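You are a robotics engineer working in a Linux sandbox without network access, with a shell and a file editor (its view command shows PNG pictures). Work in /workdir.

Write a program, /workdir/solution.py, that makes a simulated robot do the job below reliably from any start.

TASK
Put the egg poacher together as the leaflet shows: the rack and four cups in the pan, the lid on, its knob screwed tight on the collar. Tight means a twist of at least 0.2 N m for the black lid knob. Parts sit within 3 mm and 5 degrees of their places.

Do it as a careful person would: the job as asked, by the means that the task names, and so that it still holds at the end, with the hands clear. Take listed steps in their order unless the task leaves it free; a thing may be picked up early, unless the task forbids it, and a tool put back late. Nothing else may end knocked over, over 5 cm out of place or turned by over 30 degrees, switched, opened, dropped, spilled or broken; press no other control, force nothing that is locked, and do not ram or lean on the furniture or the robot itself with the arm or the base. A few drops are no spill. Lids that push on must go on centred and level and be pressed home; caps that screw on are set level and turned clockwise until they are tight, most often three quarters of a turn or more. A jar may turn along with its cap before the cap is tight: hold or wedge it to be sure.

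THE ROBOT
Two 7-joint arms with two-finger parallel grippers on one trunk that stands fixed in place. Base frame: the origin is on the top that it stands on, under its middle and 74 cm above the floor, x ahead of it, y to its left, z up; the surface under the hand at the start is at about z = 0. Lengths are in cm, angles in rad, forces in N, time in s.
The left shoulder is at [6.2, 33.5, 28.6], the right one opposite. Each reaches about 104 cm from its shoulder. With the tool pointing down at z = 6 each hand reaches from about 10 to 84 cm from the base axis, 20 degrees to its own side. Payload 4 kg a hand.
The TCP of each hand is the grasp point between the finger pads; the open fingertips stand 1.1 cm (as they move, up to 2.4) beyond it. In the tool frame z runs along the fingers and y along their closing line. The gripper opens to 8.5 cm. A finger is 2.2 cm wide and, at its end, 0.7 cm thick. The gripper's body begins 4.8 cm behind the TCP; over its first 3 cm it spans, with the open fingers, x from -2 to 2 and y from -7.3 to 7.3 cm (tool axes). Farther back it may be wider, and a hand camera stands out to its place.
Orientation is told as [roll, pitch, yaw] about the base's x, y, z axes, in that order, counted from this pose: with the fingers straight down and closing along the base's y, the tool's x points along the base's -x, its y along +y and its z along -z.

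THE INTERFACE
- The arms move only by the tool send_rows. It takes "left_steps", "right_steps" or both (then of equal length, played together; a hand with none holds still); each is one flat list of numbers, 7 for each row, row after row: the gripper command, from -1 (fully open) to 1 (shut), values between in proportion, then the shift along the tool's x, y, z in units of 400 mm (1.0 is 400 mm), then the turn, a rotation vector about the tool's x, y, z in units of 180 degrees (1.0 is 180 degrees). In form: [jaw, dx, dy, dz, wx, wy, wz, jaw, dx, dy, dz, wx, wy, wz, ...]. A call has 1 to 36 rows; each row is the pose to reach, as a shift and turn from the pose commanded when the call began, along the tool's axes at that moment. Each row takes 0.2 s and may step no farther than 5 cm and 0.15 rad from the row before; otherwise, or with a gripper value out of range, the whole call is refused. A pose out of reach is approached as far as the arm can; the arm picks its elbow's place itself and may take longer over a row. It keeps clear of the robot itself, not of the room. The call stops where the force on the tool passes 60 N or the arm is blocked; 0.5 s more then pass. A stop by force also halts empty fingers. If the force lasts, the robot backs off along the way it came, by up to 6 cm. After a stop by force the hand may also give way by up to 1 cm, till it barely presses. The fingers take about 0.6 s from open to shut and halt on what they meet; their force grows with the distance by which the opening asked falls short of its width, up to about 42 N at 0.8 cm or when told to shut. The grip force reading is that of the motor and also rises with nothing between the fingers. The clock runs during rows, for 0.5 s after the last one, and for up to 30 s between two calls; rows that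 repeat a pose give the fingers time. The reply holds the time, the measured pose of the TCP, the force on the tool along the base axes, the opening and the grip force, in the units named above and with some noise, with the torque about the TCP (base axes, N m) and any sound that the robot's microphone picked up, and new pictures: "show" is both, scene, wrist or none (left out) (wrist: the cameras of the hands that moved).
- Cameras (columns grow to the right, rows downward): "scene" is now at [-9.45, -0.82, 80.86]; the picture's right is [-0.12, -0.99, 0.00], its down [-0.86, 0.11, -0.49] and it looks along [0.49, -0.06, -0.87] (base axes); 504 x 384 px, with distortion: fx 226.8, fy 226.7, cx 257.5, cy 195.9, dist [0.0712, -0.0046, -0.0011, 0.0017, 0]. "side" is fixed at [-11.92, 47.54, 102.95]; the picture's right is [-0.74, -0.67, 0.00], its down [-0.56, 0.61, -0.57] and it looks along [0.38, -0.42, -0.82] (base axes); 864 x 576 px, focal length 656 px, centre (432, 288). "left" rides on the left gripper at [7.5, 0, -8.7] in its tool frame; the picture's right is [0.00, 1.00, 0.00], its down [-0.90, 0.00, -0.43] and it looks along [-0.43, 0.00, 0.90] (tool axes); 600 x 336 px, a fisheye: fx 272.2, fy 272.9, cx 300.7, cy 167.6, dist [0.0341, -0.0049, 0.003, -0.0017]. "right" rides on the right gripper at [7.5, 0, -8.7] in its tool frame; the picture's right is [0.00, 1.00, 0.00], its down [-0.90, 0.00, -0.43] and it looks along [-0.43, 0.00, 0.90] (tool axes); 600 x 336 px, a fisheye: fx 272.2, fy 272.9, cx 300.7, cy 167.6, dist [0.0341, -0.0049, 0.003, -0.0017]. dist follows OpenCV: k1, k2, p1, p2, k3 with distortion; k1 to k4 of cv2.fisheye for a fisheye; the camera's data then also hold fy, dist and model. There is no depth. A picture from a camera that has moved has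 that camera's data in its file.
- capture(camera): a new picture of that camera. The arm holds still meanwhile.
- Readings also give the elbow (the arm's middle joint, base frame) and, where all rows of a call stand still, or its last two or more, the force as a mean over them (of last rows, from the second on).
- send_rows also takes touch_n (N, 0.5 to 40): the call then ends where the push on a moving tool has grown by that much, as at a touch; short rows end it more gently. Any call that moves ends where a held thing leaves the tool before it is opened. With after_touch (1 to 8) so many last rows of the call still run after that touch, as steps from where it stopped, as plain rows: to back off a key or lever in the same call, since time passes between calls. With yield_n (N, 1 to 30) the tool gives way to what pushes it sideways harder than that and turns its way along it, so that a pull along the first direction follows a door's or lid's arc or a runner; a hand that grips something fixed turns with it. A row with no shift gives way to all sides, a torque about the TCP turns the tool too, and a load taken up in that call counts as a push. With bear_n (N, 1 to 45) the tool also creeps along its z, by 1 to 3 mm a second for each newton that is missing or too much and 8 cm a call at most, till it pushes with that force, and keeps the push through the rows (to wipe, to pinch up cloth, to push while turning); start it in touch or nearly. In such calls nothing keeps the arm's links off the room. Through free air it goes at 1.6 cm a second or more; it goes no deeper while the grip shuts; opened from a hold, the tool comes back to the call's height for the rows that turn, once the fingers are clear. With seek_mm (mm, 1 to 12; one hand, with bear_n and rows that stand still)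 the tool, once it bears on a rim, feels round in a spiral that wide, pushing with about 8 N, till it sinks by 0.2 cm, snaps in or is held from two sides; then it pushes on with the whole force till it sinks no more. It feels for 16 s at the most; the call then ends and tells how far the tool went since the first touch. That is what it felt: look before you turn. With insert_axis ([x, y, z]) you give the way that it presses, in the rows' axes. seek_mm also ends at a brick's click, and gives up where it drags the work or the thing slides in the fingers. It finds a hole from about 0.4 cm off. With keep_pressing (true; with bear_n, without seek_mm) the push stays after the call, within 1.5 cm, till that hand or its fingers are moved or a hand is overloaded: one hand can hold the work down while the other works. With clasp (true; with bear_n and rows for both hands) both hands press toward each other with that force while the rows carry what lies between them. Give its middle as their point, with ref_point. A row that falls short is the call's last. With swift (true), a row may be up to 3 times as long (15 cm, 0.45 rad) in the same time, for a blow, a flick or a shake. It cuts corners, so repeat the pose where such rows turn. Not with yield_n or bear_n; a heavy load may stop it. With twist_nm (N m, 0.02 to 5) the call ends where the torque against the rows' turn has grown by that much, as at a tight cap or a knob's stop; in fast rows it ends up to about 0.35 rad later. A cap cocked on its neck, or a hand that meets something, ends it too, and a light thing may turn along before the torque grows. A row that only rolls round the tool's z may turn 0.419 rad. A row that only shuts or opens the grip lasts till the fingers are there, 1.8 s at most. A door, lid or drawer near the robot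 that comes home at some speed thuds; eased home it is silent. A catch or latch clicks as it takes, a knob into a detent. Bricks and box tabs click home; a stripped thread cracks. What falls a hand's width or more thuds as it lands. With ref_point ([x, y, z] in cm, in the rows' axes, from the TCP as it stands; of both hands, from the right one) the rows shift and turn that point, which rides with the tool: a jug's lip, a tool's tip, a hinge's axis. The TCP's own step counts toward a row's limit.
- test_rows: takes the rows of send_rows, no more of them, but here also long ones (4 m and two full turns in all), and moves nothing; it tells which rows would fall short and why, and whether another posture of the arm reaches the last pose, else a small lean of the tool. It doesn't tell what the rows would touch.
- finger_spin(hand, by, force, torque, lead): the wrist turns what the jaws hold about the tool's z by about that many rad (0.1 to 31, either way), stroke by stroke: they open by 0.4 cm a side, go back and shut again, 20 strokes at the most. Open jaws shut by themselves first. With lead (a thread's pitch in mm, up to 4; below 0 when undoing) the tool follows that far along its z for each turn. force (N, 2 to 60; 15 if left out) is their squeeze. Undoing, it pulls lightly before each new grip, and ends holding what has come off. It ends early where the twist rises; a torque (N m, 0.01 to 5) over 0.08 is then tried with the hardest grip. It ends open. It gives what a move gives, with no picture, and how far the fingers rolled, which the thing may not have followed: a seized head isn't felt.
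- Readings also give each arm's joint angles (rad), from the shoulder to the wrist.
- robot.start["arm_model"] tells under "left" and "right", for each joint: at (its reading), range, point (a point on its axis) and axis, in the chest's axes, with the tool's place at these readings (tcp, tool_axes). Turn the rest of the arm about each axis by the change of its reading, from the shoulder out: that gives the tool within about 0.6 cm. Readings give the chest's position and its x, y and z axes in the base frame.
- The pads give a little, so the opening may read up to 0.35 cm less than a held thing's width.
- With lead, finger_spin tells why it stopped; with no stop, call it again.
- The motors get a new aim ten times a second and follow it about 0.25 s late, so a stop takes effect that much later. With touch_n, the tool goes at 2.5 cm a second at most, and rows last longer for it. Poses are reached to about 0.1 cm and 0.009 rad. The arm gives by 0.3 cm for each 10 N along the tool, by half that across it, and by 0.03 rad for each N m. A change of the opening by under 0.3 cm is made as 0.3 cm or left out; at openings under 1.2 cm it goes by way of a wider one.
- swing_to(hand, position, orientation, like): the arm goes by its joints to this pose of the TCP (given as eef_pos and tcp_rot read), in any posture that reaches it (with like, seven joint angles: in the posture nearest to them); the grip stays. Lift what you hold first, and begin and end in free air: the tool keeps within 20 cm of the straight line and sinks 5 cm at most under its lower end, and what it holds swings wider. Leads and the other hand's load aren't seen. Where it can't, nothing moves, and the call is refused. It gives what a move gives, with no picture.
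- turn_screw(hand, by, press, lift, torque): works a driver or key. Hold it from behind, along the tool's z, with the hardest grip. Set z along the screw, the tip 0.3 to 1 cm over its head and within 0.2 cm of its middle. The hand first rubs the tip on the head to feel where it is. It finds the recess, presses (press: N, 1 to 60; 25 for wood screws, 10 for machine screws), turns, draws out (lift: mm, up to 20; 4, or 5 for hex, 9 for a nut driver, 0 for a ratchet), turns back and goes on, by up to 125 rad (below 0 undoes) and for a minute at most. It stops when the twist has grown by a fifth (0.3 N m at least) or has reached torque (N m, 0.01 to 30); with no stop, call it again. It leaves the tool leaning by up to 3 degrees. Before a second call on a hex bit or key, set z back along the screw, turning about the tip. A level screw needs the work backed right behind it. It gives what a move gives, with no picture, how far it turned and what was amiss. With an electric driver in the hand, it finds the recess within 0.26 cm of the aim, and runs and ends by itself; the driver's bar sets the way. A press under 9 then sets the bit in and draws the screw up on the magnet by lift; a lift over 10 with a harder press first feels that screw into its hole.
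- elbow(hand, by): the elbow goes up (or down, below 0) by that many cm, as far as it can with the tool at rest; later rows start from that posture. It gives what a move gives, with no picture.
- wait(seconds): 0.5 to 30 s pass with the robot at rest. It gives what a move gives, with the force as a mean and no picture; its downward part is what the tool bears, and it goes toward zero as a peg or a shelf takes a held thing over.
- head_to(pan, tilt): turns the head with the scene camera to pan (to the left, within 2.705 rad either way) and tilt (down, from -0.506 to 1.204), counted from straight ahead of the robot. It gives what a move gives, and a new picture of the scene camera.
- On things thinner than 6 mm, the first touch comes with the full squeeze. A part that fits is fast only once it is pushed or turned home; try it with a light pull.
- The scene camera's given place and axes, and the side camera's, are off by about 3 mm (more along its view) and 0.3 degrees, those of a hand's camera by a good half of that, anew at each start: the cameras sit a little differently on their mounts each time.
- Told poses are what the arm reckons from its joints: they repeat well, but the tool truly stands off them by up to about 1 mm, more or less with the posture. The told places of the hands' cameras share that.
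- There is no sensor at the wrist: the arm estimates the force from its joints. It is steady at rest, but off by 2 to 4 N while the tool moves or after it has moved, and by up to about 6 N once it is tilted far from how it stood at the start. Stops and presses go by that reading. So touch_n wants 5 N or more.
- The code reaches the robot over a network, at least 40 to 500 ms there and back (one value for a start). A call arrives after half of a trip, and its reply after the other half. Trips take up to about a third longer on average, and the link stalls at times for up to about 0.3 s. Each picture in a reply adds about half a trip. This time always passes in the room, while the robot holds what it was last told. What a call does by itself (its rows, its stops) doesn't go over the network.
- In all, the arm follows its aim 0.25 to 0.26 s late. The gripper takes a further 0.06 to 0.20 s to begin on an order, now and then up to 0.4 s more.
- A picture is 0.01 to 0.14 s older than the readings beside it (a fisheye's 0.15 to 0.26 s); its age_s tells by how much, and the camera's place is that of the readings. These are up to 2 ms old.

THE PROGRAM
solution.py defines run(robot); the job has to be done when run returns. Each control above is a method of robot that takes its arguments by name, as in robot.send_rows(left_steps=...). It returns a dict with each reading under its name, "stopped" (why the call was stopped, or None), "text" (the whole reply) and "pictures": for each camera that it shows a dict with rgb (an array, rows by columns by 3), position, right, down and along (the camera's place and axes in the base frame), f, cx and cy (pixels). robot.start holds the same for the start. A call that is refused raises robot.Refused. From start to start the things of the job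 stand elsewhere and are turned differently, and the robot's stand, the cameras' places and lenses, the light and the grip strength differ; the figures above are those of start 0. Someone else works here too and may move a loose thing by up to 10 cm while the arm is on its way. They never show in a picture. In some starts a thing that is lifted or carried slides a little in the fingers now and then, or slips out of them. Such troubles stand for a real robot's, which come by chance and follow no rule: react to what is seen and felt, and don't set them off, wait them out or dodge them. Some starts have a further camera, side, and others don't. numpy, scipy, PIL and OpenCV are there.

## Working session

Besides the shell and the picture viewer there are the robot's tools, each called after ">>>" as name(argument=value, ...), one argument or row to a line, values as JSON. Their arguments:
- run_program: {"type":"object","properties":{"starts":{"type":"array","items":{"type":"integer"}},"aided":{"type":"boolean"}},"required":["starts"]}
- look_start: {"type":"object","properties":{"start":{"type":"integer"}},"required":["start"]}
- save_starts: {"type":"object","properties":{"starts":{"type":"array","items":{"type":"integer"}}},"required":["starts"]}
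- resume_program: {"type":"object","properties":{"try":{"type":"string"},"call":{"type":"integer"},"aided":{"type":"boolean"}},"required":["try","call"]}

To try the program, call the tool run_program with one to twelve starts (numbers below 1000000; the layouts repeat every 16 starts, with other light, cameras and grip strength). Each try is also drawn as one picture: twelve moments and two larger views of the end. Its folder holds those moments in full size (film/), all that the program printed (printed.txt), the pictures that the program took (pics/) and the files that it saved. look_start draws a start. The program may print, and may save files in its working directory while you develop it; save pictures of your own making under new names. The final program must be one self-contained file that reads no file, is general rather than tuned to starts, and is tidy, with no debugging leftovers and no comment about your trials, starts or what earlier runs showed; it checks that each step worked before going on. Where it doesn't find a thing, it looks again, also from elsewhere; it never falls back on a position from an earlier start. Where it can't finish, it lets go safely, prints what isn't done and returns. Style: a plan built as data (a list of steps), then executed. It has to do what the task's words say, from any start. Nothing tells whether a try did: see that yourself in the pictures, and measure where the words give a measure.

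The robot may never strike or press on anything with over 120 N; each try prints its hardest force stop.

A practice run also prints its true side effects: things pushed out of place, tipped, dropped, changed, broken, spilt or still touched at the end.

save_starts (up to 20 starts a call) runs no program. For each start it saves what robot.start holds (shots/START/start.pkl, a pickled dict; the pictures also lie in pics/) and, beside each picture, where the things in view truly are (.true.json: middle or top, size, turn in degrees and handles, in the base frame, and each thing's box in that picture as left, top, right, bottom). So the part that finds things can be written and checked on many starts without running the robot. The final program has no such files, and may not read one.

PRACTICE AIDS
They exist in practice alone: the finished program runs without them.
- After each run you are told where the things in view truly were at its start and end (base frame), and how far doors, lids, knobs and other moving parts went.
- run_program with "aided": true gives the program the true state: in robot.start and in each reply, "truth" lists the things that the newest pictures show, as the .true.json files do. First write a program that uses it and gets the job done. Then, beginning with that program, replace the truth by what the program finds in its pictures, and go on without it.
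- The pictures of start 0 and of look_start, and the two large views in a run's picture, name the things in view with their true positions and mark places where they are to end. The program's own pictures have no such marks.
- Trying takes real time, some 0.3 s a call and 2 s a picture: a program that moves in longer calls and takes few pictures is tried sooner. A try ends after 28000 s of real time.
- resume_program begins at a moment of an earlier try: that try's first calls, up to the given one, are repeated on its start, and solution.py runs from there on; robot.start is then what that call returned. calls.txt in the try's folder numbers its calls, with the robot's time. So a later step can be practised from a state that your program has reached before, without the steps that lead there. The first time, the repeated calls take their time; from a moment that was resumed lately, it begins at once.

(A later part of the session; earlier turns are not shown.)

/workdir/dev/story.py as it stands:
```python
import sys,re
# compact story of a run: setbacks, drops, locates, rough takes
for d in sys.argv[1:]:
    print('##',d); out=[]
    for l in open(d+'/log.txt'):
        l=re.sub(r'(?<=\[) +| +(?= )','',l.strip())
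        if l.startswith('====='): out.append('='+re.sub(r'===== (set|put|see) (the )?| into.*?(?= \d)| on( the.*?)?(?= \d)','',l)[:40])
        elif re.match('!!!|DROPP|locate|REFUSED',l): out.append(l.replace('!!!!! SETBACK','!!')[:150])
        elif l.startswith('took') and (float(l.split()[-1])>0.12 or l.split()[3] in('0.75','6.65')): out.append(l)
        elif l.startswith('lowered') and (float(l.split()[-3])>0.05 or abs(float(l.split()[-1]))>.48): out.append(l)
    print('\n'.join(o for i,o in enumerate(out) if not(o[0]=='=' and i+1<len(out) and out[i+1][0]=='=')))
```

>>> run_program(
  starts=[100,101,102,103,104,105,106,107,108,109,110,111],
)

```text
start 100: the program ran to its end; ended at 557 s after 351 calls; force stops 0; side effects: none; picture: runs/019_start100/film.png
truly, at the start (base frame, cm): poacher pan middle [35.4, 9.4, 2.8], turned -90.0 degrees; poacher rack middle [43.4, 36.9, 1.4], turned -70.0 degrees; poaching cup middle [15.7, 22.4, 2.3], turned -7.0 degrees; poaching cup middle [21.5, 38.2, 2.3], turned 54.0 degrees; poaching cup middle [15.9, 57.4, 2.3], turned -65.0 degrees; poaching cup middle [17.4, -1.5, 2.3], turned -31.0 degrees; glass poacher lid middle [47.9, -30.6, 3.3], turned -151.0 degrees; steel lid collar middle [16.5, -14.0, 0.5], turned 17.0 degrees; black lid knob middle [29.4, -25.0, 1.4], turned 51.0 degrees; egg poacher leaflet middle [66.8, 9.4, 13.3], turned -90.0 degrees
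truly, at the end (base frame, cm): poacher pan middle [35.5, 9.3, 2.8], turned -90.0 degrees; poacher rack middle [35.5, 9.3, 5.8], turned -90.0 degrees; poaching cup middle [31.7, 5.6, 4.4], turned -135.0 degrees; poaching cup middle [31.7, 13.2, 4.4], turned 135.0 degrees; poaching cup middle [39.3, 5.5, 4.4], turned -45.0 degrees; poaching cup middle [39.3, 13.1, 4.4], turned 45.0 degrees; glass poacher lid middle [35.7, 9.3, 8.2], turned -15.0 degrees; steel lid collar middle [35.7, 9.2, 9.7], turned 33.0 degrees; black lid knob middle [35.7, 9.3, 11.6], turned 12.0 degrees
The egg poacher is put together.
real s 1299 sim 418.6

start 101: the program ran to its end; ended at 1051 s after 467 calls; force stops 0; side effects: none; picture: runs/019_start101/film.png
truly, at the start (base frame, cm): poacher pan middle [38.9, 9.6, 2.8], turned -89.0 degrees; poacher rack middle [44.9, 46.1, 1.4], turned 177.0 degrees; poaching cup middle [8.5, 15.0, 2.3], turned 108.0 degrees; poaching cup middle [17.8, 35.8, 2.3], turned 118.0 degrees; poaching cup middle [26.4, 60.7, 2.3], turned 42.0 degrees; poaching cup middle [16.5, -2.2, 2.3], turned 145.0 degrees; glass poacher lid middle [38.0, -18.7, 3.3], turned -88.0 degrees; steel lid collar middle [21.7, -19.2, 0.5], turned -119.0 degrees; black lid knob middle [35.4, -34.4, 1.4], turned -108.0 degrees; egg poacher leaflet middle [66.6, 6.1, 13.3], turned -91.0 degrees
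truly, at the end (base frame, cm): poacher pan middle [39.1, 9.6, 2.8], turned -89.0 degrees; poacher rack middle [39.1, 9.6, 5.8], turned -180.0 degrees; poaching cup middle [35.3, 13.4, 4.4], turned 135.0 degrees; poaching cup middle [42.9, 6.0, 4.4], turned -44.0 degrees; poaching cup middle [42.8, 13.3, 4.4], turned 45.0 degrees; poaching cup middle [35.3, 5.8, 4.4], turned -136.0 degrees; glass poacher lid middle [39.2, 9.4, 8.2], turned -106.0 degrees; steel lid collar middle [39.2, 9.4, 9.7], turned -53.0 degrees; black lid knob middle [39.2, 9.4, 11.6], turned -152.0 degrees
set cup 1 into the rack: the cup slipped out of the fingers
set cup 4 into the rack: the cup slipped out of the fingers
set cup 4 into the rack: the cup slipped out of the fingers
put the collar on the lid's stud: the collar slipped out of the fingers
The egg poacher is put together.
real s 2053 sim 883.2

start 102: the program ran to its end; ended at 826 s after 427 calls; force stops 0; side effects: none; picture: runs/019_start102/film.png
truly, at the start (base frame, cm): poacher pan middle [35.4, 4.4, 2.8], turned -90.0 degrees; poacher rack middle [43.4, 31.9, 1.4], turned -70.0 degrees; poaching cup middle [22.6, 24.5, 2.3], turned -9.0 degrees; poaching cup middle [16.1, 8.9, 2.3], turned 20.0 degrees; poaching cup middle [20.0, 38.0, 2.3], turned -162.0 degrees; poaching cup middle [9.7, -19.0, 2.3], turned -117.0 degrees; glass poacher lid middle [36.3, -37.3, 3.3], turned 167.0 degrees; steel lid collar middle [25.0, -15.7, 0.5], turned -9.0 degrees; black lid knob middle [10.9, 0.6, 1.4], turned 2.0 degrees; egg poacher leaflet middle [66.8, 4.4, 13.3], turned -90.0 degrees
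truly, at the end (base frame, cm): poacher pan middle [35.5, 4.4, 2.8], turned -90.0 degrees; poacher rack middle [35.6, 4.4, 5.8], turned -90.0 degrees; poaching cup middle [39.3, 8.2, 4.4], turned 45.0 degrees; poaching cup middle [39.3, 0.6, 4.4], turned -45.0 degrees; poaching cup middle [31.7, 8.1, 4.4], turned 135.0 degrees; poaching cup middle [31.7, 0.6, 4.4], turned -135.0 degrees; glass poacher lid middle [35.5, 4.3, 8.2], turned 170.0 degrees; steel lid collar middle [35.5, 4.3, 9.7], turned 38.0 degrees; black lid knob middle [35.5, 4.3, 11.6], turned 66.0 degrees
set cup 1 into the rack: the cup slipped out of the fingers
The egg poacher is put together.
real s 1794 sim 669.6

start 103: the program ran to its end; ended at 668 s after 389 calls; force stops 0; side effects: none; picture: runs/019_start103/film.png
truly, at the start (base frame, cm): poacher pan middle [30.4, -0.6, 2.8], turned -90.0 degrees; poacher rack middle [39.2, 30.5, 1.4], turned -78.0 degrees; poaching cup middle [11.7, -6.5, 2.3], turned -156.0 degrees; poaching cup middle [21.0, 19.8, 2.3], turned 29.0 degrees; poaching cup middle [19.6, 36.4, 2.3], turned -3.0 degrees; poaching cup middle [12.9, -20.1, 2.3], turned 133.0 degrees; glass poacher lid middle [37.8, -30.7, 3.3], turned -91.0 degrees; steel lid collar middle [19.0, -37.6, 0.5], turned -96.0 degrees; black lid knob middle [23.2, -19.0, 1.4], turned -20.0 degrees; egg poacher leaflet middle [61.8, -0.6, 13.3], turned -90.0 degrees
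truly, at the end (base frame, cm): poacher pan middle [30.4, -0.7, 2.8], turned -90.0 degrees; poacher rack middle [30.5, -0.6, 5.8], turned -90.0 degrees; poaching cup middle [26.7, -4.4, 4.4], turned -135.0 degrees; poaching cup middle [34.2, -4.4, 4.4], turned -45.0 degrees; poaching cup middle [34.2, 3.1, 4.4], turned 45.0 degrees; poaching cup middle [26.6, 3.3, 4.4], turned 135.0 degrees; glass poacher lid middle [30.5, -0.8, 8.2], turned 2.0 degrees; steel lid collar middle [30.5, -0.9, 9.7], turned -120.0 degrees; black lid knob middle [30.5, -0.8, 11.6], turned -42.0 degrees
set cup 1 into the rack: the cup slipped out of the fingers
put the lid on: the lid slipped out of the fingers
The egg poacher is put together.
real s 1542 sim 528.1

start 104: the program ran to its end; ended at 573 s after 336 calls; force stops 0; side effects: none; picture: runs/019_start104/film.png
truly, at the start (base frame, cm): poacher pan middle [35.6, -0.1, 2.8], turned -91.0 degrees; poacher rack middle [48.9, 31.8, 1.4], turned 3.0 degrees; poaching cup middle [13.3, 7.0, 2.3], turned 51.0 degrees; poaching cup middle [22.7, 22.4, 2.3], turned -137.0 degrees; poaching cup middle [27.3, 37.9, 2.3], turned -31.0 degrees; poaching cup middle [14.1, -10.5, 2.3], turned 17.0 degrees; glass poacher lid middle [43.8, -27.6, 3.3], turned -87.0 degrees; steel lid collar middle [21.6, -29.3, 0.5], turned 80.0 degrees; black lid knob middle [45.4, -46.2, 1.4], turned -38.0 degrees; egg poacher leaflet middle [66.3, -1.2, 13.3], turned -90.0 degrees
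truly, at the end (base frame, cm): poacher pan middle [35.7, -0.1, 2.8], turned -90.0 degrees; poacher rack middle [35.7, -0.1, 5.8], turned 1.0 degrees; poaching cup middle [31.9, 3.7, 4.4], turned 136.0 degrees; poaching cup middle [31.9, -3.9, 4.4], turned -134.0 degrees; poaching cup middle [39.6, -3.9, 4.4], turned -45.0 degrees; poaching cup middle [39.6, 3.7, 4.4], turned 45.0 degrees; glass poacher lid middle [35.8, -0.3, 8.2], turned -70.0 degrees; steel lid collar middle [35.7, -0.3, 9.7], turned 83.0 degrees; black lid knob middle [35.8, -0.3, 11.6], turned 55.0 degrees
The egg poacher is put together.
real s 1441 sim 420.5

start 105: the program ran to its end; ended at 793 s after 406 calls; force stops 0; side effects: none; picture: runs/019_start105/film.png
truly, at the start (base frame, cm): poacher pan middle [38.4, -7.8, 2.8], turned -84.0 degrees; poacher rack middle [46.4, 31.8, 1.4], turned 136.0 degrees; poaching cup middle [17.7, -3.3, 2.3], turned 26.0 degrees; poaching cup middle [10.3, 7.2, 2.3], turned -98.0 degrees; poaching cup middle [14.1, 21.4, 2.3], turned 172.0 degrees; poaching cup middle [16.8, -21.7, 2.3], turned -25.0 degrees; glass poacher lid middle [39.2, -42.1, 3.3], turned -83.0 degrees; steel lid collar middle [23.2, -36.5, 0.5], turned -23.0 degrees; black lid knob middle [19.7, -45.1, 1.4], turned 52.0 degrees; egg poacher leaflet middle [65.2, -13.4, 13.3], turned -86.0 degrees
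truly, at the end (base frame, cm): poacher pan middle [38.4, -7.8, 2.8], turned -85.0 degrees; poacher rack middle [38.5, -7.8, 5.8], turned 96.0 degrees; poaching cup middle [42.5, -11.3, 4.4], turned -39.0 degrees; poaching cup middle [34.5, -4.4, 4.4], turned 141.0 degrees; poaching cup middle [35.0, -11.8, 4.4], turned -130.0 degrees; poaching cup middle [41.8, -3.7, 4.4], turned 50.0 degrees; glass poacher lid middle [38.4, -8.0, 8.2], turned -69.0 degrees; steel lid collar middle [38.3, -7.9, 9.7], turned -27.0 degrees; black lid knob middle [38.4, -8.0, 11.6], turned 21.0 degrees
set cup 2 into the rack: the cup has been moved
put the collar on the lid's stud: the collar is not where it was
The egg poacher is put together.
real s 1774 sim 637.6

start 106: the program ran to its end; ended at 893 s after 463 calls; force stops 0; side effects: none; picture: runs/019_start106/film.png
truly, at the start (base frame, cm): poacher pan middle [35.4, -10.6, 2.8], turned -90.0 degrees; poacher rack middle [43.4, 16.9, 1.4], turned -70.0 degrees; poaching cup middle [18.6, 4.4, 2.3], turned -38.0 degrees; poaching cup middle [22.2, 17.7, 2.3], turned 42.0 degrees; poaching cup middle [21.7, 30.4, 2.3], turned -58.0 degrees; poaching cup middle [27.0, -33.4, 2.3], turned 8.0 degrees; glass poacher lid middle [44.4, -37.1, 3.3], turned -179.0 degrees; steel lid collar middle [14.2, -19.7, 0.5], turned -46.0 degrees; black lid knob middle [16.0, -27.3, 1.4], turned 76.0 degrees; egg poacher leaflet middle [67.2, -11.5, 13.3], turned -90.0 degrees
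truly, at the end (base frame, cm): poacher pan middle [35.5, -10.7, 2.8], turned -90.0 degrees; poacher rack middle [35.5, -10.7, 5.8], turned -90.0 degrees; poaching cup middle [31.7, -14.5, 4.4], turned -135.0 degrees; poaching cup middle [39.3, -14.5, 4.4], turned -45.0 degrees; poaching cup middle [31.7, -6.9, 4.4], turned 134.0 degrees; poaching cup middle [39.4, -6.9, 4.4], turned 44.0 degrees; glass poacher lid middle [35.6, -10.8, 8.2], turned 178.0 degrees; steel lid collar middle [35.6, -10.8, 9.7], turned -4.0 degrees; black lid knob middle [35.6, -10.8, 11.6], turned 61.0 degrees
set the rack into the pan: the rack has been moved
set cup 1 into the rack: the cup came to rest +0.8 cm off its seat's height
set cup 4 into the rack: the cup slipped out of the fingers
The egg poacher is put together.
real s 1934 sim 712.7

start 107: the program ran to its end; ended at 684 s after 372 calls; force stops 0; side effects: none; picture: runs/019_start107/film.png
truly, at the start (base frame, cm): poacher pan middle [30.4, -15.6, 2.8], turned -90.0 degrees; poacher rack middle [38.6, 14.4, 1.4], turned -77.0 degrees; poaching cup middle [5.8, -14.1, 2.3], turned -101.0 degrees; poaching cup middle [18.4, 9.2, 2.3], turned -16.0 degrees; poaching cup middle [2.8, 12.6, 2.3], turned -171.0 degrees; poaching cup middle [17.7, -39.0, 2.3], turned 159.0 degrees; glass poacher lid middle [38.1, -46.4, 3.3], turned -103.0 degrees; steel lid collar middle [16.0, -48.9, 0.5], turned 17.0 degrees; black lid knob middle [24.3, -62.4, 1.4], turned -179.0 degrees; egg poacher leaflet middle [61.8, -15.6, 13.3], turned -90.0 degrees
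truly, at the end (base frame, cm): poacher pan middle [30.4, -15.6, 2.8], turned -90.0 degrees; poacher rack middle [30.4, -15.7, 5.8], turned -90.0 degrees; poaching cup middle [26.7, -19.3, 4.4], turned -135.0 degrees; poaching cup middle [34.2, -19.4, 4.4], turned -46.0 degrees; poaching cup middle [26.7, -11.8, 4.4], turned 135.0 degrees; poaching cup middle [34.3, -11.9, 4.4], turned 44.0 degrees; glass poacher lid middle [30.3, -15.7, 8.2], turned -107.0 degrees; steel lid collar middle [30.3, -15.7, 9.7], turned 57.0 degrees; black lid knob middle [30.3, -15.7, 11.6], turned -22.0 degrees
put the collar on the lid's stud: the collar slipped out of the fingers
The egg poacher is put together.
real s 1663 sim 529.4

start 108: the program ran to its end; ended at 827 s after 476 calls; force stops 0; side effects: none; picture: runs/019_start108/film.png
truly, at the start (base frame, cm): poacher pan middle [35.4, 9.4, 2.8], turned -90.0 degrees; poacher rack middle [43.4, 36.9, 1.4], turned -70.0 degrees; poaching cup middle [9.2, 22.0, 2.3], turned 23.0 degrees; poaching cup middle [17.2, 37.5, 2.3], turned 179.0 degrees; poaching cup middle [28.0, 42.8, 2.3], turned -60.0 degrees; poaching cup middle [14.5, 0.9, 2.3], turned 173.0 degrees; glass poacher lid middle [43.2, -20.7, 3.3], turned -83.0 degrees; steel lid collar middle [15.5, -13.2, 0.5], turned 62.0 degrees; black lid knob middle [12.1, -22.1, 1.4], turned -100.0 degrees; egg poacher leaflet middle [66.8, 9.4, 13.3], turned -90.0 degrees
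truly, at the end (base frame, cm): poacher pan middle [35.5, 9.5, 2.8], turned -90.0 degrees; poacher rack middle [35.5, 9.5, 5.8], turned -90.0 degrees; poaching cup middle [39.4, 13.2, 4.4], turned 44.0 degrees; poaching cup middle [31.7, 13.3, 4.4], turned 135.0 degrees; poaching cup middle [39.3, 5.6, 4.4], turned -46.0 degrees; poaching cup middle [31.7, 5.6, 4.4], turned -136.0 degrees; glass poacher lid middle [35.5, 9.4, 8.2], turned -69.0 degrees; steel lid collar middle [35.5, 9.4, 9.7], turned 77.0 degrees; black lid knob middle [35.5, 9.4, 11.6], turned -118.0 degrees
see that all four cups sit in the rack: the cup sits askew
The egg poacher is put together.
real s 1834 sim 685.1

start 109: the program ran to its end; ended at 729 s after 404 calls; force stops 0; side effects: none; picture: runs/019_start109/film.png
truly, at the start (base frame, cm): poacher pan middle [38.2, -1.0, 2.8], turned -175.0 degrees; poacher rack middle [43.4, 26.9, 1.4], turned -70.0 degrees; poaching cup middle [16.9, 8.5, 2.3], turned 13.0 degrees; poaching cup middle [23.7, 31.3, 2.3], turned 41.0 degrees; poaching cup middle [38.7, 49.6, 2.3], turned 16.0 degrees; poaching cup middle [23.0, -25.6, 2.3], turned -98.0 degrees; glass poacher lid middle [42.8, -26.5, 3.3], turned -80.0 degrees; steel lid collar middle [25.0, -34.8, 0.5], turned -105.0 degrees; black lid knob middle [17.7, -35.5, 1.4], turned 36.0 degrees; egg poacher leaflet middle [66.8, -0.6, 13.3], turned -90.0 degrees
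truly, at the end (base frame, cm): poacher pan middle [38.2, -1.0, 2.8], turned -175.0 degrees; poacher rack middle [38.2, -1.0, 5.8], turned -176.0 degrees; poaching cup middle [41.8, 3.1, 4.4], turned 50.0 degrees; poaching cup middle [34.2, 2.5, 4.4], turned 139.0 degrees; poaching cup middle [42.2, -4.6, 4.4], turned -41.0 degrees; poaching cup middle [34.8, -5.2, 4.4], turned -130.0 degrees; glass poacher lid middle [38.3, -1.1, 8.2], turned -12.0 degrees; steel lid collar middle [38.3, -1.2, 9.7], turned -149.0 degrees; black lid knob middle [38.3, -1.1, 11.6], turned 23.0 degrees
set cup 4 into the rack: the cup came to rest +0.5 cm off its seat's height
put the collar on the lid's stud: the collar slipped out of the fingers
The egg poacher is put together.
real s 1739 sim 582.1

start 110: the program ran to its end; ended at 749 s after 417 calls; force stops 0; side effects: none; picture: runs/019_start110/film.png
truly, at the start (base frame, cm): poacher pan middle [39.0, -21.5, 2.8], turned 178.0 degrees; poacher rack middle [39.4, 3.9, 1.4], turned -94.0 degrees; poaching cup middle [12.2, -15.9, 2.3], turned -34.0 degrees; poaching cup middle [13.7, 4.7, 2.3], turned 57.0 degrees; poaching cup middle [15.1, 20.4, 2.3], turned -138.0 degrees; poaching cup middle [18.4, -40.0, 2.3], turned -18.0 degrees; glass poacher lid middle [39.3, -47.8, 3.3], turned -91.0 degrees; steel lid collar middle [16.7, -64.5, 0.5], turned -24.0 degrees; black lid knob middle [32.7, -64.5, 1.4], turned -137.0 degrees; egg poacher leaflet middle [65.7, -18.9, 13.3], turned -87.0 degrees
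truly, at the end (base frame, cm): poacher pan middle [39.2, -21.7, 2.8], turned 179.0 degrees; poacher rack middle [39.2, -21.7, 5.8], turned -92.0 degrees; poaching cup middle [35.3, -25.5, 4.4], turned -136.0 degrees; poaching cup middle [35.6, -17.8, 4.4], turned 133.0 degrees; poaching cup middle [42.9, -25.5, 4.4], turned -47.0 degrees; poaching cup middle [43.0, -18.1, 4.4], turned 44.0 degrees; glass poacher lid middle [39.3, -21.9, 8.2], turned 18.0 degrees; steel lid collar middle [39.2, -21.9, 9.7], turned 85.0 degrees; black lid knob middle [39.3, -21.9, 11.6], turned -133.0 degrees
set cup 4 into the rack: the cup came to rest +0.6 cm off its seat's height
put the collar on the lid's stud: the collar slipped out of the fingers
put the collar on the lid's stud: the collar slipped out of the fingers
The egg poacher is put together.
real s 1743 sim 596.3

start 111: the program ran to its end; ended at 528 s after 334 calls; force stops 0; side effects: none; picture: runs/019_start111/film.png
truly, at the start (base frame, cm): poacher pan middle [36.3, -10.0, 2.8], turned -2.0 degrees; poacher rack middle [55.9, 23.2, 1.4], turned 93.0 degrees; poaching cup middle [34.9, 7.5, 2.3], turned -8.0 degrees; poaching cup middle [17.2, 8.0, 2.3], turned 6.0 degrees; poaching cup middle [11.3, 21.8, 2.3], turned -48.0 degrees; poaching cup middle [13.5, -21.8, 2.3], turned 67.0 degrees; glass poacher lid middle [44.7, -40.9, 3.3], turned -90.0 degrees; steel lid collar middle [29.0, -48.0, 0.5], turned -41.0 degrees; black lid knob middle [29.0, -41.3, 1.4], turned -164.0 degrees; egg poacher leaflet middle [66.8, -10.6, 13.3], turned -90.0 degrees
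truly, at the end (base frame, cm): poacher pan middle [36.3, -10.3, 2.8], turned -3.0 degrees; poacher rack middle [36.4, -10.4, 5.8], turned 87.0 degrees; poaching cup middle [39.9, -14.5, 4.4], turned -49.0 degrees; poaching cup middle [40.3, -6.8, 4.4], turned 41.0 degrees; poaching cup middle [32.3, -13.9, 4.4], turned -138.0 degrees; poaching cup middle [32.8, -6.2, 4.4], turned 131.0 degrees; glass poacher lid middle [36.4, -10.5, 8.2], turned -31.0 degrees; steel lid collar middle [36.3, -10.5, 9.7], turned 95.0 degrees; black lid knob middle [36.4, -10.5, 11.6], turned 165.0 degrees
The egg poacher is put together.
real s 1397 sim 384.5
```

View /workdir/runs/019_start101/film.png

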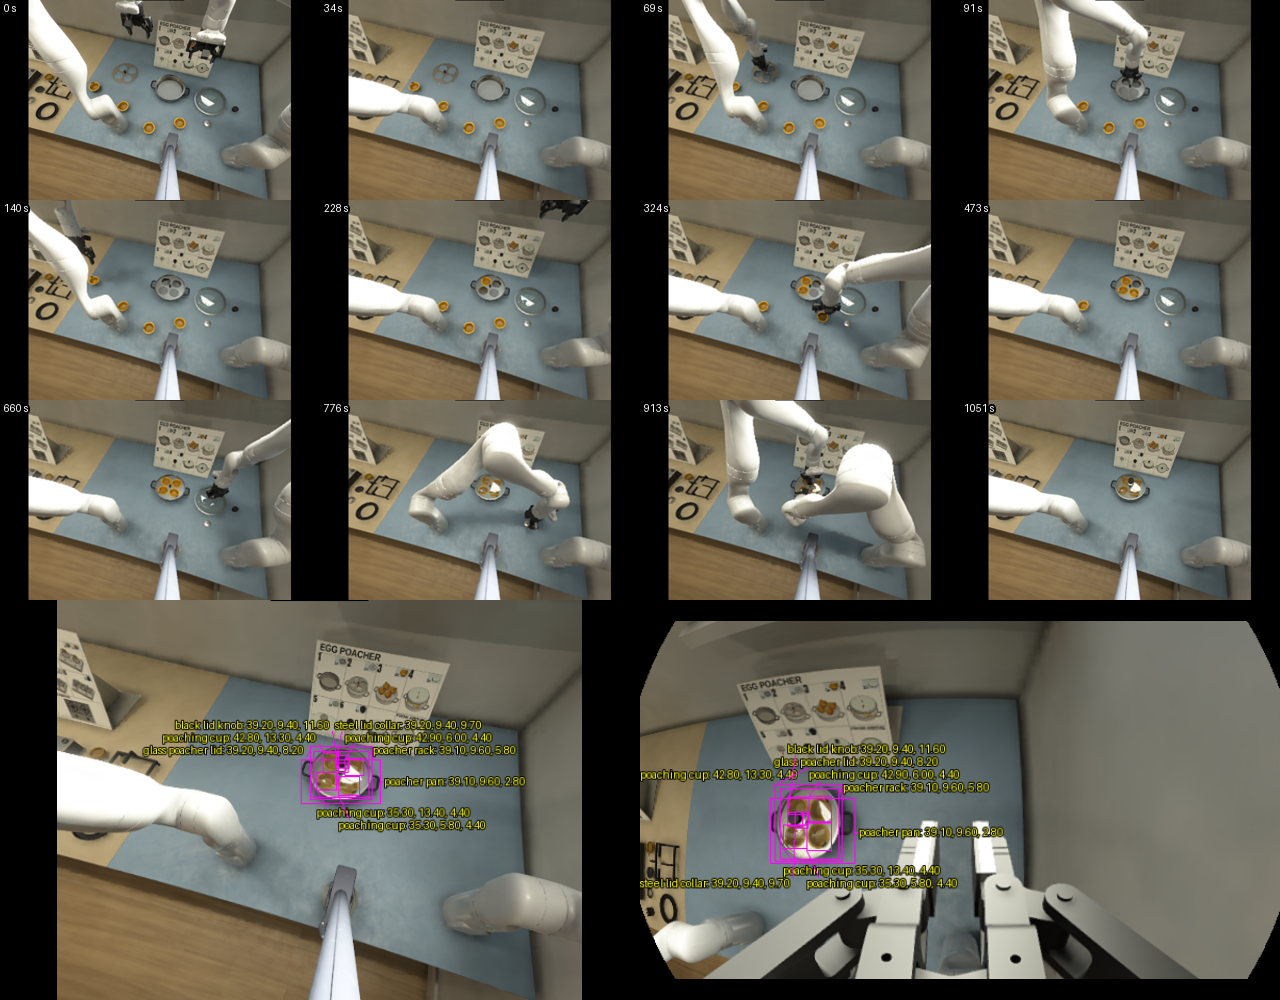

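```bash
cd /workdir; cp -r src src_019; cd runs; cat ../dev/tq.sh; for s in 100 101 102 103 104 105 106 107 108 109 110 111; do echo -n "$s: "; awk '/screw the knob/{f=1} f' 019_start$s/log.txt | grep "rest Mz" | tail -7 | awk '{printf "%s ", $4}'; awk '/screw the knob/{f=1} f' 019_start$s/log.txt | grep "twist_nm" | sed 's/.* w \([0-9.]*\) \([0-9.]*\) .*Mz [-0-9.]* *\(stopped in row [0-9]*\)\?.*/\2\3/; s/stopped in row /@/' | tr '\n' ' '; echo; done
```

```text
#!/bin/sh
# compact view of the screwing phase
awk '/===== screw/{f=1} f' $1/log.txt | python3 -c "
import sys,re
out=[]
for l in sys.stdin:
    if 'SETBACK' in l or 'track' in l or '=====' in l: out.append('\n'+l.strip()[:110]+'\n'); continue
    m=re.search(r'rest Mz (\S+)',l)
    if m: out.append(m.group(1)); continue
    m=re.search(r'send_ (\w) (\d+) (\{.*?\})? *\[.*?\] \[.*?, .*?, (.*?)\] w (\S+) (\S+)',l)
    if m and 'twist' in l: out.append('| R%s(%.2f%s g%s)'%(m.group(2),float(m.group(4)),' STOP'+''.join(re.findall(r'row (\d+)',l)) if 'stopped' in l else '',m.group(6)))
    elif m and float(m.group(6))>10 and m.group(2)!='1': out.append('r(%.2f)'%float(m.group(4)))
    elif m and m.group(2)=='1' and float(m.group(6))<5: out.append('open')
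    elif m and m.group(2)=='1': out.append('shut(%.2f)'%float(m.group(4)))
print(' '.join(out))"
100: 0.0 0.0 0.37 0.14 0.41 0.46 -0.04 37.1 36.5 36.8 36.8 36.4 36.2 37.0 36.7@12 36.6@2 
101: -0.01 0.01 -0.15 0.21 0.45 0.33 -0.04 35.3 36.2 35.6 36.4 36.2 36.5 35.8 35.6@12 35.6@3 
102: -0.05 0.02 0.14 0.33 0.27 0.27 -0.07 24.5 24.3 24.8 25.3 24.7 24.7 24.6 24.3@12 24.3@3 
103: -0.09 -0.05 0.22 0.85 0.45 0.67 0.01 41.0 41.4 42.0 42.0 41.3 41.3 41.7 41.7@12 41.5@2 
104: 0.0 0.12 0.27 0.66 0.46 0.62 -0.07 40.5 41.2 41.1 39.7 40.5 40.4 40.7 41.0@12 40.9@2 
105: 0.13 -0.02 0.49 0.43 0.59 0.62 0.09 27.6 27.5 28.0 27.9 27.8 28.5 27.8 27.5@11 27.9@3 
106: -0.18 -0.09 0.47 0.46 0.35 0.43 0.02 27.8 28.0 27.7 27.8 27.9 27.8 28.0 27.6@13 27.4@2 28.3@2 
107: 0.05 0.07 0.28 0.44 0.47 0.5 0.18 25.9 26.1 26.3 26.2 25.7 25.9 25.8 25.7@17 26.1@3 
108: 0.01 -0.06 0.19 0.37 0.44 0.34 -0.03 31.3 30.9 30.8 30.1 31.1 30.6 31.0 31.1@11 31.3@2 
109: -0.01 0.37 0.48 0.06 0.39 0.47 -0.07 32.8 32.5 32.1 32.5 33.1 32.9 32.6 32.6@11 32.6@4 
110: -0.13 0.03 0.38 0.61 0.7 0.77 0.05 38.7 38.8@22 38.6 37.7 39.0 38.7 38.9 39.1@15 38.9@2 
111: -0.11 -0.06 0.38 0.51 0.53 0.47 -0.06 33.9 33.9 34.2 33.9 33.3 34.0 33.6 34.1@12 33.6@3 
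```

```bash
cd /workdir/runs; grep -B6 -A14 "sits askew" 019_start108/log.txt | grep -v "swing\|send_" | cut -c1-200; for s in 106 109 110; do echo "## $s"; grep -B9 -A10 "came to rest" 019_start$s/log.txt | cut -c1-190; done
```

```text
    confirm cup [39.3  13.15  2.1 ] NOT IN TRUTH moved [-0.02 -0.06 -0.02] fits (0.92 0.96 0.02)
===== see that all four cups sit in the rack 364.3
    track pan [35.51  9.38  0.  ] NOT IN TRUTH moved [ 0.01 -0.07  0.  ] fits (1.00 0.88 0.03)
    confirm cup [31.75  5.64  2.1 ] NOT IN TRUTH moved [0. 0. 0.] fits (1.00 0.88 0.17)
!!!!! SETBACK the cup sits askew
    confirm cup [39.25  5.62  2.1 ] NOT IN TRUTH moved [0. 0. 0.] fits (1.00 1.00 0.14)
    track pan [35.4   9.31  0.  ] NOT IN TRUTH moved [-0.11 -0.07  0.  ] fits (0.98 0.89 0.02)
    locate cup near [39.25  5.62  2.1 ] support 0.81 mid [39.03  5.59  4.47] tilt/yaw [  2. -46.] true None
    took cup grip 0.45 reads 0.43 28.2 lean 0.03 tilt 0.03
## 106
    gauge cup [22.1  17.85  2.  ] NOT IN TRUTH moved [-0.04  0.17  0.  ] fits (0.69 0.93 0.02)
77 132.1 send_ r 3  [24.62, 19.69, 16.16] [0.0, 0.0, -0.876] w 0.43 24.5 F [-0.3, -1.9, -1.4] Mz 0.06  
78 135.0 swing r 0.01  [41.11, -16.72, 16.84] [0.0, 0.002, -2.349] w 0.43 25.1 F [0.5, -0.5, -1.3] Mz 0.05  
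79 136.1 send_ r 2  [41.03, -16.53, 13.62] [0.0, 0.0, -2.347] w 0.43 25.0 F [-0.5, -0.3, 0.4] Mz -0.01  
    gauge cup [ 38.98 -14.29   8.03] NOT IN TRUTH moved [ 0.01 -0.09  0.  ] fits (0.67 0.93 0.02)
    track pan [ 35.45 -10.76   0.  ] NOT IN TRUTH moved [ 0.17 -0.2   0.  ] fits (0.68 0.95 0.02)
82 138.6 send_ r 1  [41.32, -16.77, 13.62] [0.0, 0.0, -2.356] w 0.43 24.8 F [-2.2, 0.7, 0.2] Mz 0.01  
84 145.3 send_ r 27 {'touch_n': 6.0} [41.32, -16.72, 8.44] [0.005, -0.005, -2.356] w 0.43 25.1 F [-1.1, -0.7, 1.7] Mz 0.04 stopped in row 24 (right hand): the force on the tool changed by as
    lowered [ 39.22 -14.49   2.1 ] tilt 0.00 short 0.75
!!!!! SETBACK the cup came to rest +0.8 cm off its seat's height
85 146.7 send_ r 3  [41.19, -16.69, 16.87] [0.009, 0.0, -2.356] w 0.43 24.6 F [0.6, -0.4, -0.3] Mz -0.01  
86 147.8 send_ r 2  [41.27, -16.75, 13.62] [0.002, 0.002, -2.354] w 0.43 24.7 F [-0.1, -1.1, 0.8] Mz 0.15  
    gauge cup [ 39.17 -14.5    7.3 ] NOT IN TRUTH moved [-0.07  0.01 -0.73] fits (0.70 0.98 0.12)
    track pan [ 35.46 -10.8    0.  ] NOT IN TRUTH moved [ 0.01 -0.03  0.  ] fits (0.67 0.96 0.02)
89 150.3 send_ r 1  [41.3, -16.77, 13.61] [0.0, -0.01, -2.363] w 0.43 24.9 F [0.0, -1.1, 0.1] Mz 0.19  
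91 157.0 send_ r 24 {'touch_n': 6.0} [41.35, -16.74, 8.44] [0.003, -0.009, -2.358] w 0.43 24.5 F [-1.7, -1.3, 1.2] Mz 0.05 stopped in row 23 (right hand): the force on the tool changed by as
    lowered [ 39.23 -14.52   2.1 ] tilt 0.00 short 0.02
92 158.1 send_ r 1  [41.35, -16.74, 8.44] [0.003, -0.009, -2.358] w 1.28 0.1 F [-1.5, -1.1, 0.6] Mz 0.04  
93 159.6 send_ r 4  [41.38, -16.7, 10.96] [0.003, -0.007, -2.358] w 1.28 0.0 F [-0.3, -1.3, -0.9] Mz 0.0  
94 160.7 send_ r 1  [41.38, -16.73, 13.64] [0.005, -0.007, -2.358] w 1.28 0.1 F [0.8, -1.5, -0.8] Mz -0.03  
## 109
    gauge cup [23.78 31.1   2.  ] NOT IN TRUTH moved [ 0.03 -0.01  0.  ] fits (0.67 0.98 0.02)
150 231.0 send_ r 3  [26.18, 33.15, 16.03] [0.002, 0.002, 2.271] w 0.43 29.8 F [1.9, -1.4, -1.5] Mz 0.02  
151 237.7 swing r 0.03  [31.64, 4.46, 16.78] [0.001, 0.004, -2.258] w 0.43 29.7 F [0.2, -0.7, -1.7] Mz 0.08  
152 238.8 send_ r 2  [31.68, 4.39, 13.59] [0.001, 0.004, -2.258] w 0.43 29.6 F [-0.3, -0.4, -1.9] Mz 0.14  
    gauge cup [34.08  2.28  8.05] NOT IN TRUTH moved [-0.1  -0.17 -0.  ] fits (0.66 0.93 0.02)
    track pan [38.13 -1.05  0.  ] NOT IN TRUTH moved [-0.11 -0.13  0.  ] fits (0.67 0.94 0.02)
155 240.9 send_ r 1  [31.79, 4.62, 13.62] [0.007, -0.003, -2.276] w 0.43 29.4 F [-0.1, -0.6, -1.5] Mz 0.15  
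157 247.5 send_ r 27 {'touch_n': 6.0} [31.76, 4.55, 8.21] [0.002, 0.0, -2.276] w 0.43 29.7 F [0.0, -1.4, 0.7] Mz 0.09 stopped in row 24 (right hand): the force on the tool changed by as much
    lowered [34.11  2.41  2.1 ] tilt 0.00 short 0.53
!!!!! SETBACK the cup came to rest +0.5 cm off its seat's height
158 248.8 send_ r 3  [31.71, 4.53, 16.84] [0.002, 0.002, -2.276] w 0.43 30.1 F [-0.2, -1.7, 0.0] Mz -0.03  
159 249.8 send_ r 2  [31.77, 4.63, 13.53] [0.002, 0.002, -2.276] w 0.43 29.5 F [0.6, 1.6, -1.7] Mz 0.19  
    gauge cup [34.1   2.47  7.49] NOT IN TRUTH moved [-0.02  0.02 -0.46] fits (0.67 0.95 0.09)
    track pan [38.12 -1.04  0.  ] NOT IN TRUTH moved [-0.01  0.01  0.  ] fits (0.66 0.95 0.02)
162 252.0 send_ r 1  [31.75, 4.47, 13.61] [-0.005, 0.007, -2.267] w 0.43 29.9 F [0.4, 1.3, -1.8] Mz 0.13  
164 258.6 send_ r 25 {'touch_n': 6.0} [31.81, 4.52, 8.21] [-0.005, 0.007, -2.276] w 0.43 29.4 F [-0.6, -0.7, 1.2] Mz 0.22 stopped in row 24 (right hand): the force on the tool changed by as 
    lowered [34.09  2.41  2.1 ] tilt 0.00 short -0.02
165 259.6 send_ r 1  [31.81, 4.52, 8.2] [-0.005, 0.007, -2.276] w 1.3 0.2 F [-0.5, -0.7, 0.4] Mz 0.21  
166 261.0 send_ r 4  [31.74, 4.56, 10.73] [-0.005, 0.009, -2.276] w 1.3 0.0 F [2.1, -0.7, -1.8] Mz -0.06  
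167 261.8 send_ r 1  [31.75, 4.58, 13.77] [-0.005, 0.009, -2.276] w 1.3 0.1 F [0.6, 1.4, -0.4] Mz -0.05  
## 110
    gauge cup [13.82  4.69  2.09] NOT IN TRUTH moved [-0.03  0.04  0.01] fits (0.70 0.98 0.02)
176 294.1 send_ l 3  [15.83, 7.16, 16.23] [-0.007, -0.152, 2.548] w 0.45 35.8 F [0.1, 0.3, -0.6] Mz 0.07  
177 298.3 swing l 0.02  [33.52, -15.36, 16.83] [-0.005, -0.15, -2.377] w 0.45 35.4 F [-0.4, 1.1, -0.2] Mz 0.03  
178 299.3 send_ l 2  [33.51, -15.35, 13.9] [-0.003, -0.152, -2.379] w 0.45 35.7 F [0.2, 0.0, -0.6] Mz -0.08  
    gauge cup [ 35.48 -17.76   8.21] NOT IN TRUTH moved [ 0.02  0.08 -0.01] fits (0.68 0.73 0.02)
    track pan [ 39.11 -21.49   0.  ] NOT IN TRUTH moved [0.02 0.14 0.  ] fits (0.67 0.84 0.02)
181 301.3 send_ l 1  [33.59, -15.1, 13.85] [-0.014, -0.155, -2.393] w 0.45 35.3 F [-1.2, 0.4, -1.9] Mz 0.09  
183 307.9 send_ l 28 {'touch_n': 6.0} [33.61, -15.15, 8.42] [-0.012, -0.155, -2.394] w 0.45 35.1 F [-0.7, 0.9, 1.2] Mz 0.1 stopped in row 25 (left hand): the force on the tool changed by as 
    lowered [ 35.53 -17.58   2.1 ] tilt 0.00 short 0.62
!!!!! SETBACK the cup came to rest +0.6 cm off its seat's height
184 309.2 send_ l 3  [33.54, -15.1, 16.92] [-0.012, -0.155, -2.394] w 0.45 36.0 F [-1.9, 2.0, -1.1] Mz -0.06  
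185 310.2 send_ l 2  [33.62, -15.2, 13.71] [-0.009, -0.15, -2.403] w 0.45 35.6 F [-0.4, 1.5, -0.6] Mz 0.07  
    gauge cup [ 35.53 -17.72   7.54] NOT IN TRUTH moved [ 0.   -0.05 -0.47] fits (0.72 0.95 0.09)
    track pan [ 39.12 -21.51   0.  ] NOT IN TRUTH moved [ 0.01 -0.02  0.  ] fits (0.66 0.84 0.02)
188 312.2 send_ l 1  [33.64, -15.16, 13.77] [-0.016, -0.138, -2.394] w 0.45 35.7 F [0.1, 0.8, -1.3] Mz 0.09  
190 318.8 send_ l 25 {'touch_n': 6.0} [33.63, -15.18, 8.42] [-0.014, -0.136, -2.396] w 0.45 36.3 F [-0.6, 1.4, 0.5] Mz 0.07 stopped in row 25 (left hand): the force on the tool changed by as
    lowered [ 35.54 -17.6    2.1 ] tilt 0.00 short 0.07
191 319.8 send_ l 1  [33.63, -15.16, 8.41] [-0.014, -0.136, -2.396] w 1.28 0.1 F [-0.5, 1.7, -0.3] Mz 0.07  
192 321.1 send_ l 4  [33.59, -15.1, 10.93] [-0.014, -0.136, -2.396] w 1.28 0.0 F [-1.6, 1.6, -0.5] Mz -0.09  
193 322.0 send_ l 1  [33.59, -15.19, 13.77] [-0.014, -0.136, -2.396] w 1.28 0.0 F [0.4, -0.2, -0.8] Mz -0.11  
```

```bash
cd /workdir/runs; python3 ../dev/story.py 019_start10[1-7] 019_start109 019_start110 | cut -c1-150 | sed 's/true None//'; ls 019_start101; grep -il "tilted" 018_*/*.txt | head
```

```text
## 019_start101
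=cup 1 90.9
!! the cup slipped out of the fingers
locate cup near [26.22 60.75 0. ] support 0.97 mid [30.96 63.21 2.3 ] tilt/yaw [0. 47.] 
=cup 3 277.5
took cup grip 6.65 reads 6.56 20.3 lean 0.01 tilt 0.00
=cup 4 373.8
!! the cup slipped out of the fingers
locate cup near [18.31 35.68 0. ] support 0.93 mid [18.3 35.95 2.3 ] tilt/yaw [0. 121.] 
took cup grip 6.65 reads 6.6 31.1 lean 0.00 tilt 0.00
!! the cup slipped out of the fingers
locate cup near [21.03 -3.02 0. ] support 0.98 mid [20.95 -2.92 2.3 ] tilt/yaw [0. 121.] 
=collar 685.6
!! the collar slipped out of the fingers
locate collar near [21.71 -19.14 0. ] support 0.93 mid [21.64 -19.04 0.45] tilt/yaw [0. 86.] 
====== let go and take the hands away 103
## 019_start102
=cup 1 79.4
!! the cup slipped out of the fingers
locate cup near [22.6 24.5 0. ] support 0.97 mid [22.14 23.65 2.3 ] tilt/yaw [0. 8.] 
=cup 3 260.3
took cup grip 6.65 reads 6.68 22.8 lean 0.30 tilt 0.00
=cup 4 352.3
took cup grip 6.65 reads 6.6 16.3 lean 0.00 tilt 0.00
====== let go and take the hands away 814
## 019_start103
=cup 1 72.7
!! the cup slipped out of the fingers
locate cup near [20.88 19.62 0. ] support 0.94 mid [19.68 19.68 2.33] tilt/yaw [1. 13.] 
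=lid 335.6
!! the lid slipped out of the fingers
locate lid near [37.65 -30.74 0. ] support 0.85 mid [37.79 -30.76 3.25] tilt/yaw [0. -118.] 
====== let go and take the hands away 655
## 019_start104
====== let go and take the hands away 560
## 019_start105
=cup 2 130.2
!! the cup has been moved
=cup 3 206.5
took cup grip 6.65 reads 6.57 16.2 lean 0.00 tilt 0.00
=cup 4 304.1
took cup grip 0.75 reads 0.85 28.3 lean 0.50 tilt 0.00
=collar 466.7
!! the collar is not where it was
locate collar near [23.85 -36.28 0. ] support 1.00 mid [23.27 -36.56 0.45] tilt/yaw [0. -32.] 
====== let go and take the hands away 782
## 019_start106
=rack 37.8
!! the rack has been moved
=cup 1 100.6
lowered [39.22 -14.49 2.1 ] tilt 0.00 short 0.75
!! the cup came to rest +0.8 cm off its seat's height
=cup 4 261.1
!! the cup slipped out of the fingers
locate cup near [31.55 -6.91 0. ] support 0.73 mid [31.73 -7.03 4.34] tilt/yaw [1. 137.] 
locate cup near [35.25 -10.73 0. ] support 0.74 mid [31.71 -6.97 4.47] tilt/yaw [2. 136.] 
locate cup near [38.91 15.04 0.02] support 0.96 mid [38.88 15.19 2.34] tilt/yaw [1. -179.] 
====== let go and take the hands away 880
## 019_start107
=cup 3 173.9
took cup grip 6.65 reads 6.59 16.6 lean 0.30 tilt 0.00
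=collar 362.6
!! the collar slipped out of the fingers
locate collar near [16.23 -48.98 0. ] support 1.00 mid [16.38 -48.32 0.45] tilt/yaw [0. 47.] 
====== let go and take the hands away 674
## 019_start109
=cup 4 201.5
lowered [34.11 2.41 2.1 ] tilt 0.00 short 0.53
!! the cup came to rest +0.5 cm off its seat's height
=collar 303.7
!! the collar slipped out of the fingers
locate collar near [24.99 -34.68 0. ] support 1.00 mid [19.86 -43.2 0.45] tilt/yaw [180. 61.] 
took collar grip 4.0 reads 4.03 32.9 lean 0.86 tilt 3.14
lowered [38.51 20.71 1.97] tilt 1.26 short 0.15
locate collar near [38.45 20.7 2.12] support 0.99 mid [36.69 19.85 0.45] tilt/yaw [0. -64.] 
=knob 509.3
lowered [38.1 -1.15 10.6 ] tilt 0.00 short 0.98
====== let go and take the hands away 716
## 019_start110
=cup 4 269.4
lowered [35.53 -17.58 2.1 ] tilt 0.00 short 0.62
!! the cup came to rest +0.6 cm off its seat's height
=collar 371.8
!! the collar slipped out of the fingers
locate collar near [33.38 -53.01 0. ] support 1.00 mid [32.72 -53.86 0.45] tilt/yaw [0. 179.] 
!! the collar slipped out of the fingers
locate collar near [32.79 -53.76 0. ] support 1.00 mid [32.19 -54.18 0.45] tilt/yaw [0. 107.] 
====== let go and take the hands away 736
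calls.txt
film
film.png
log.txt
pics
printed.txt
rec.pkl
solution.py
```

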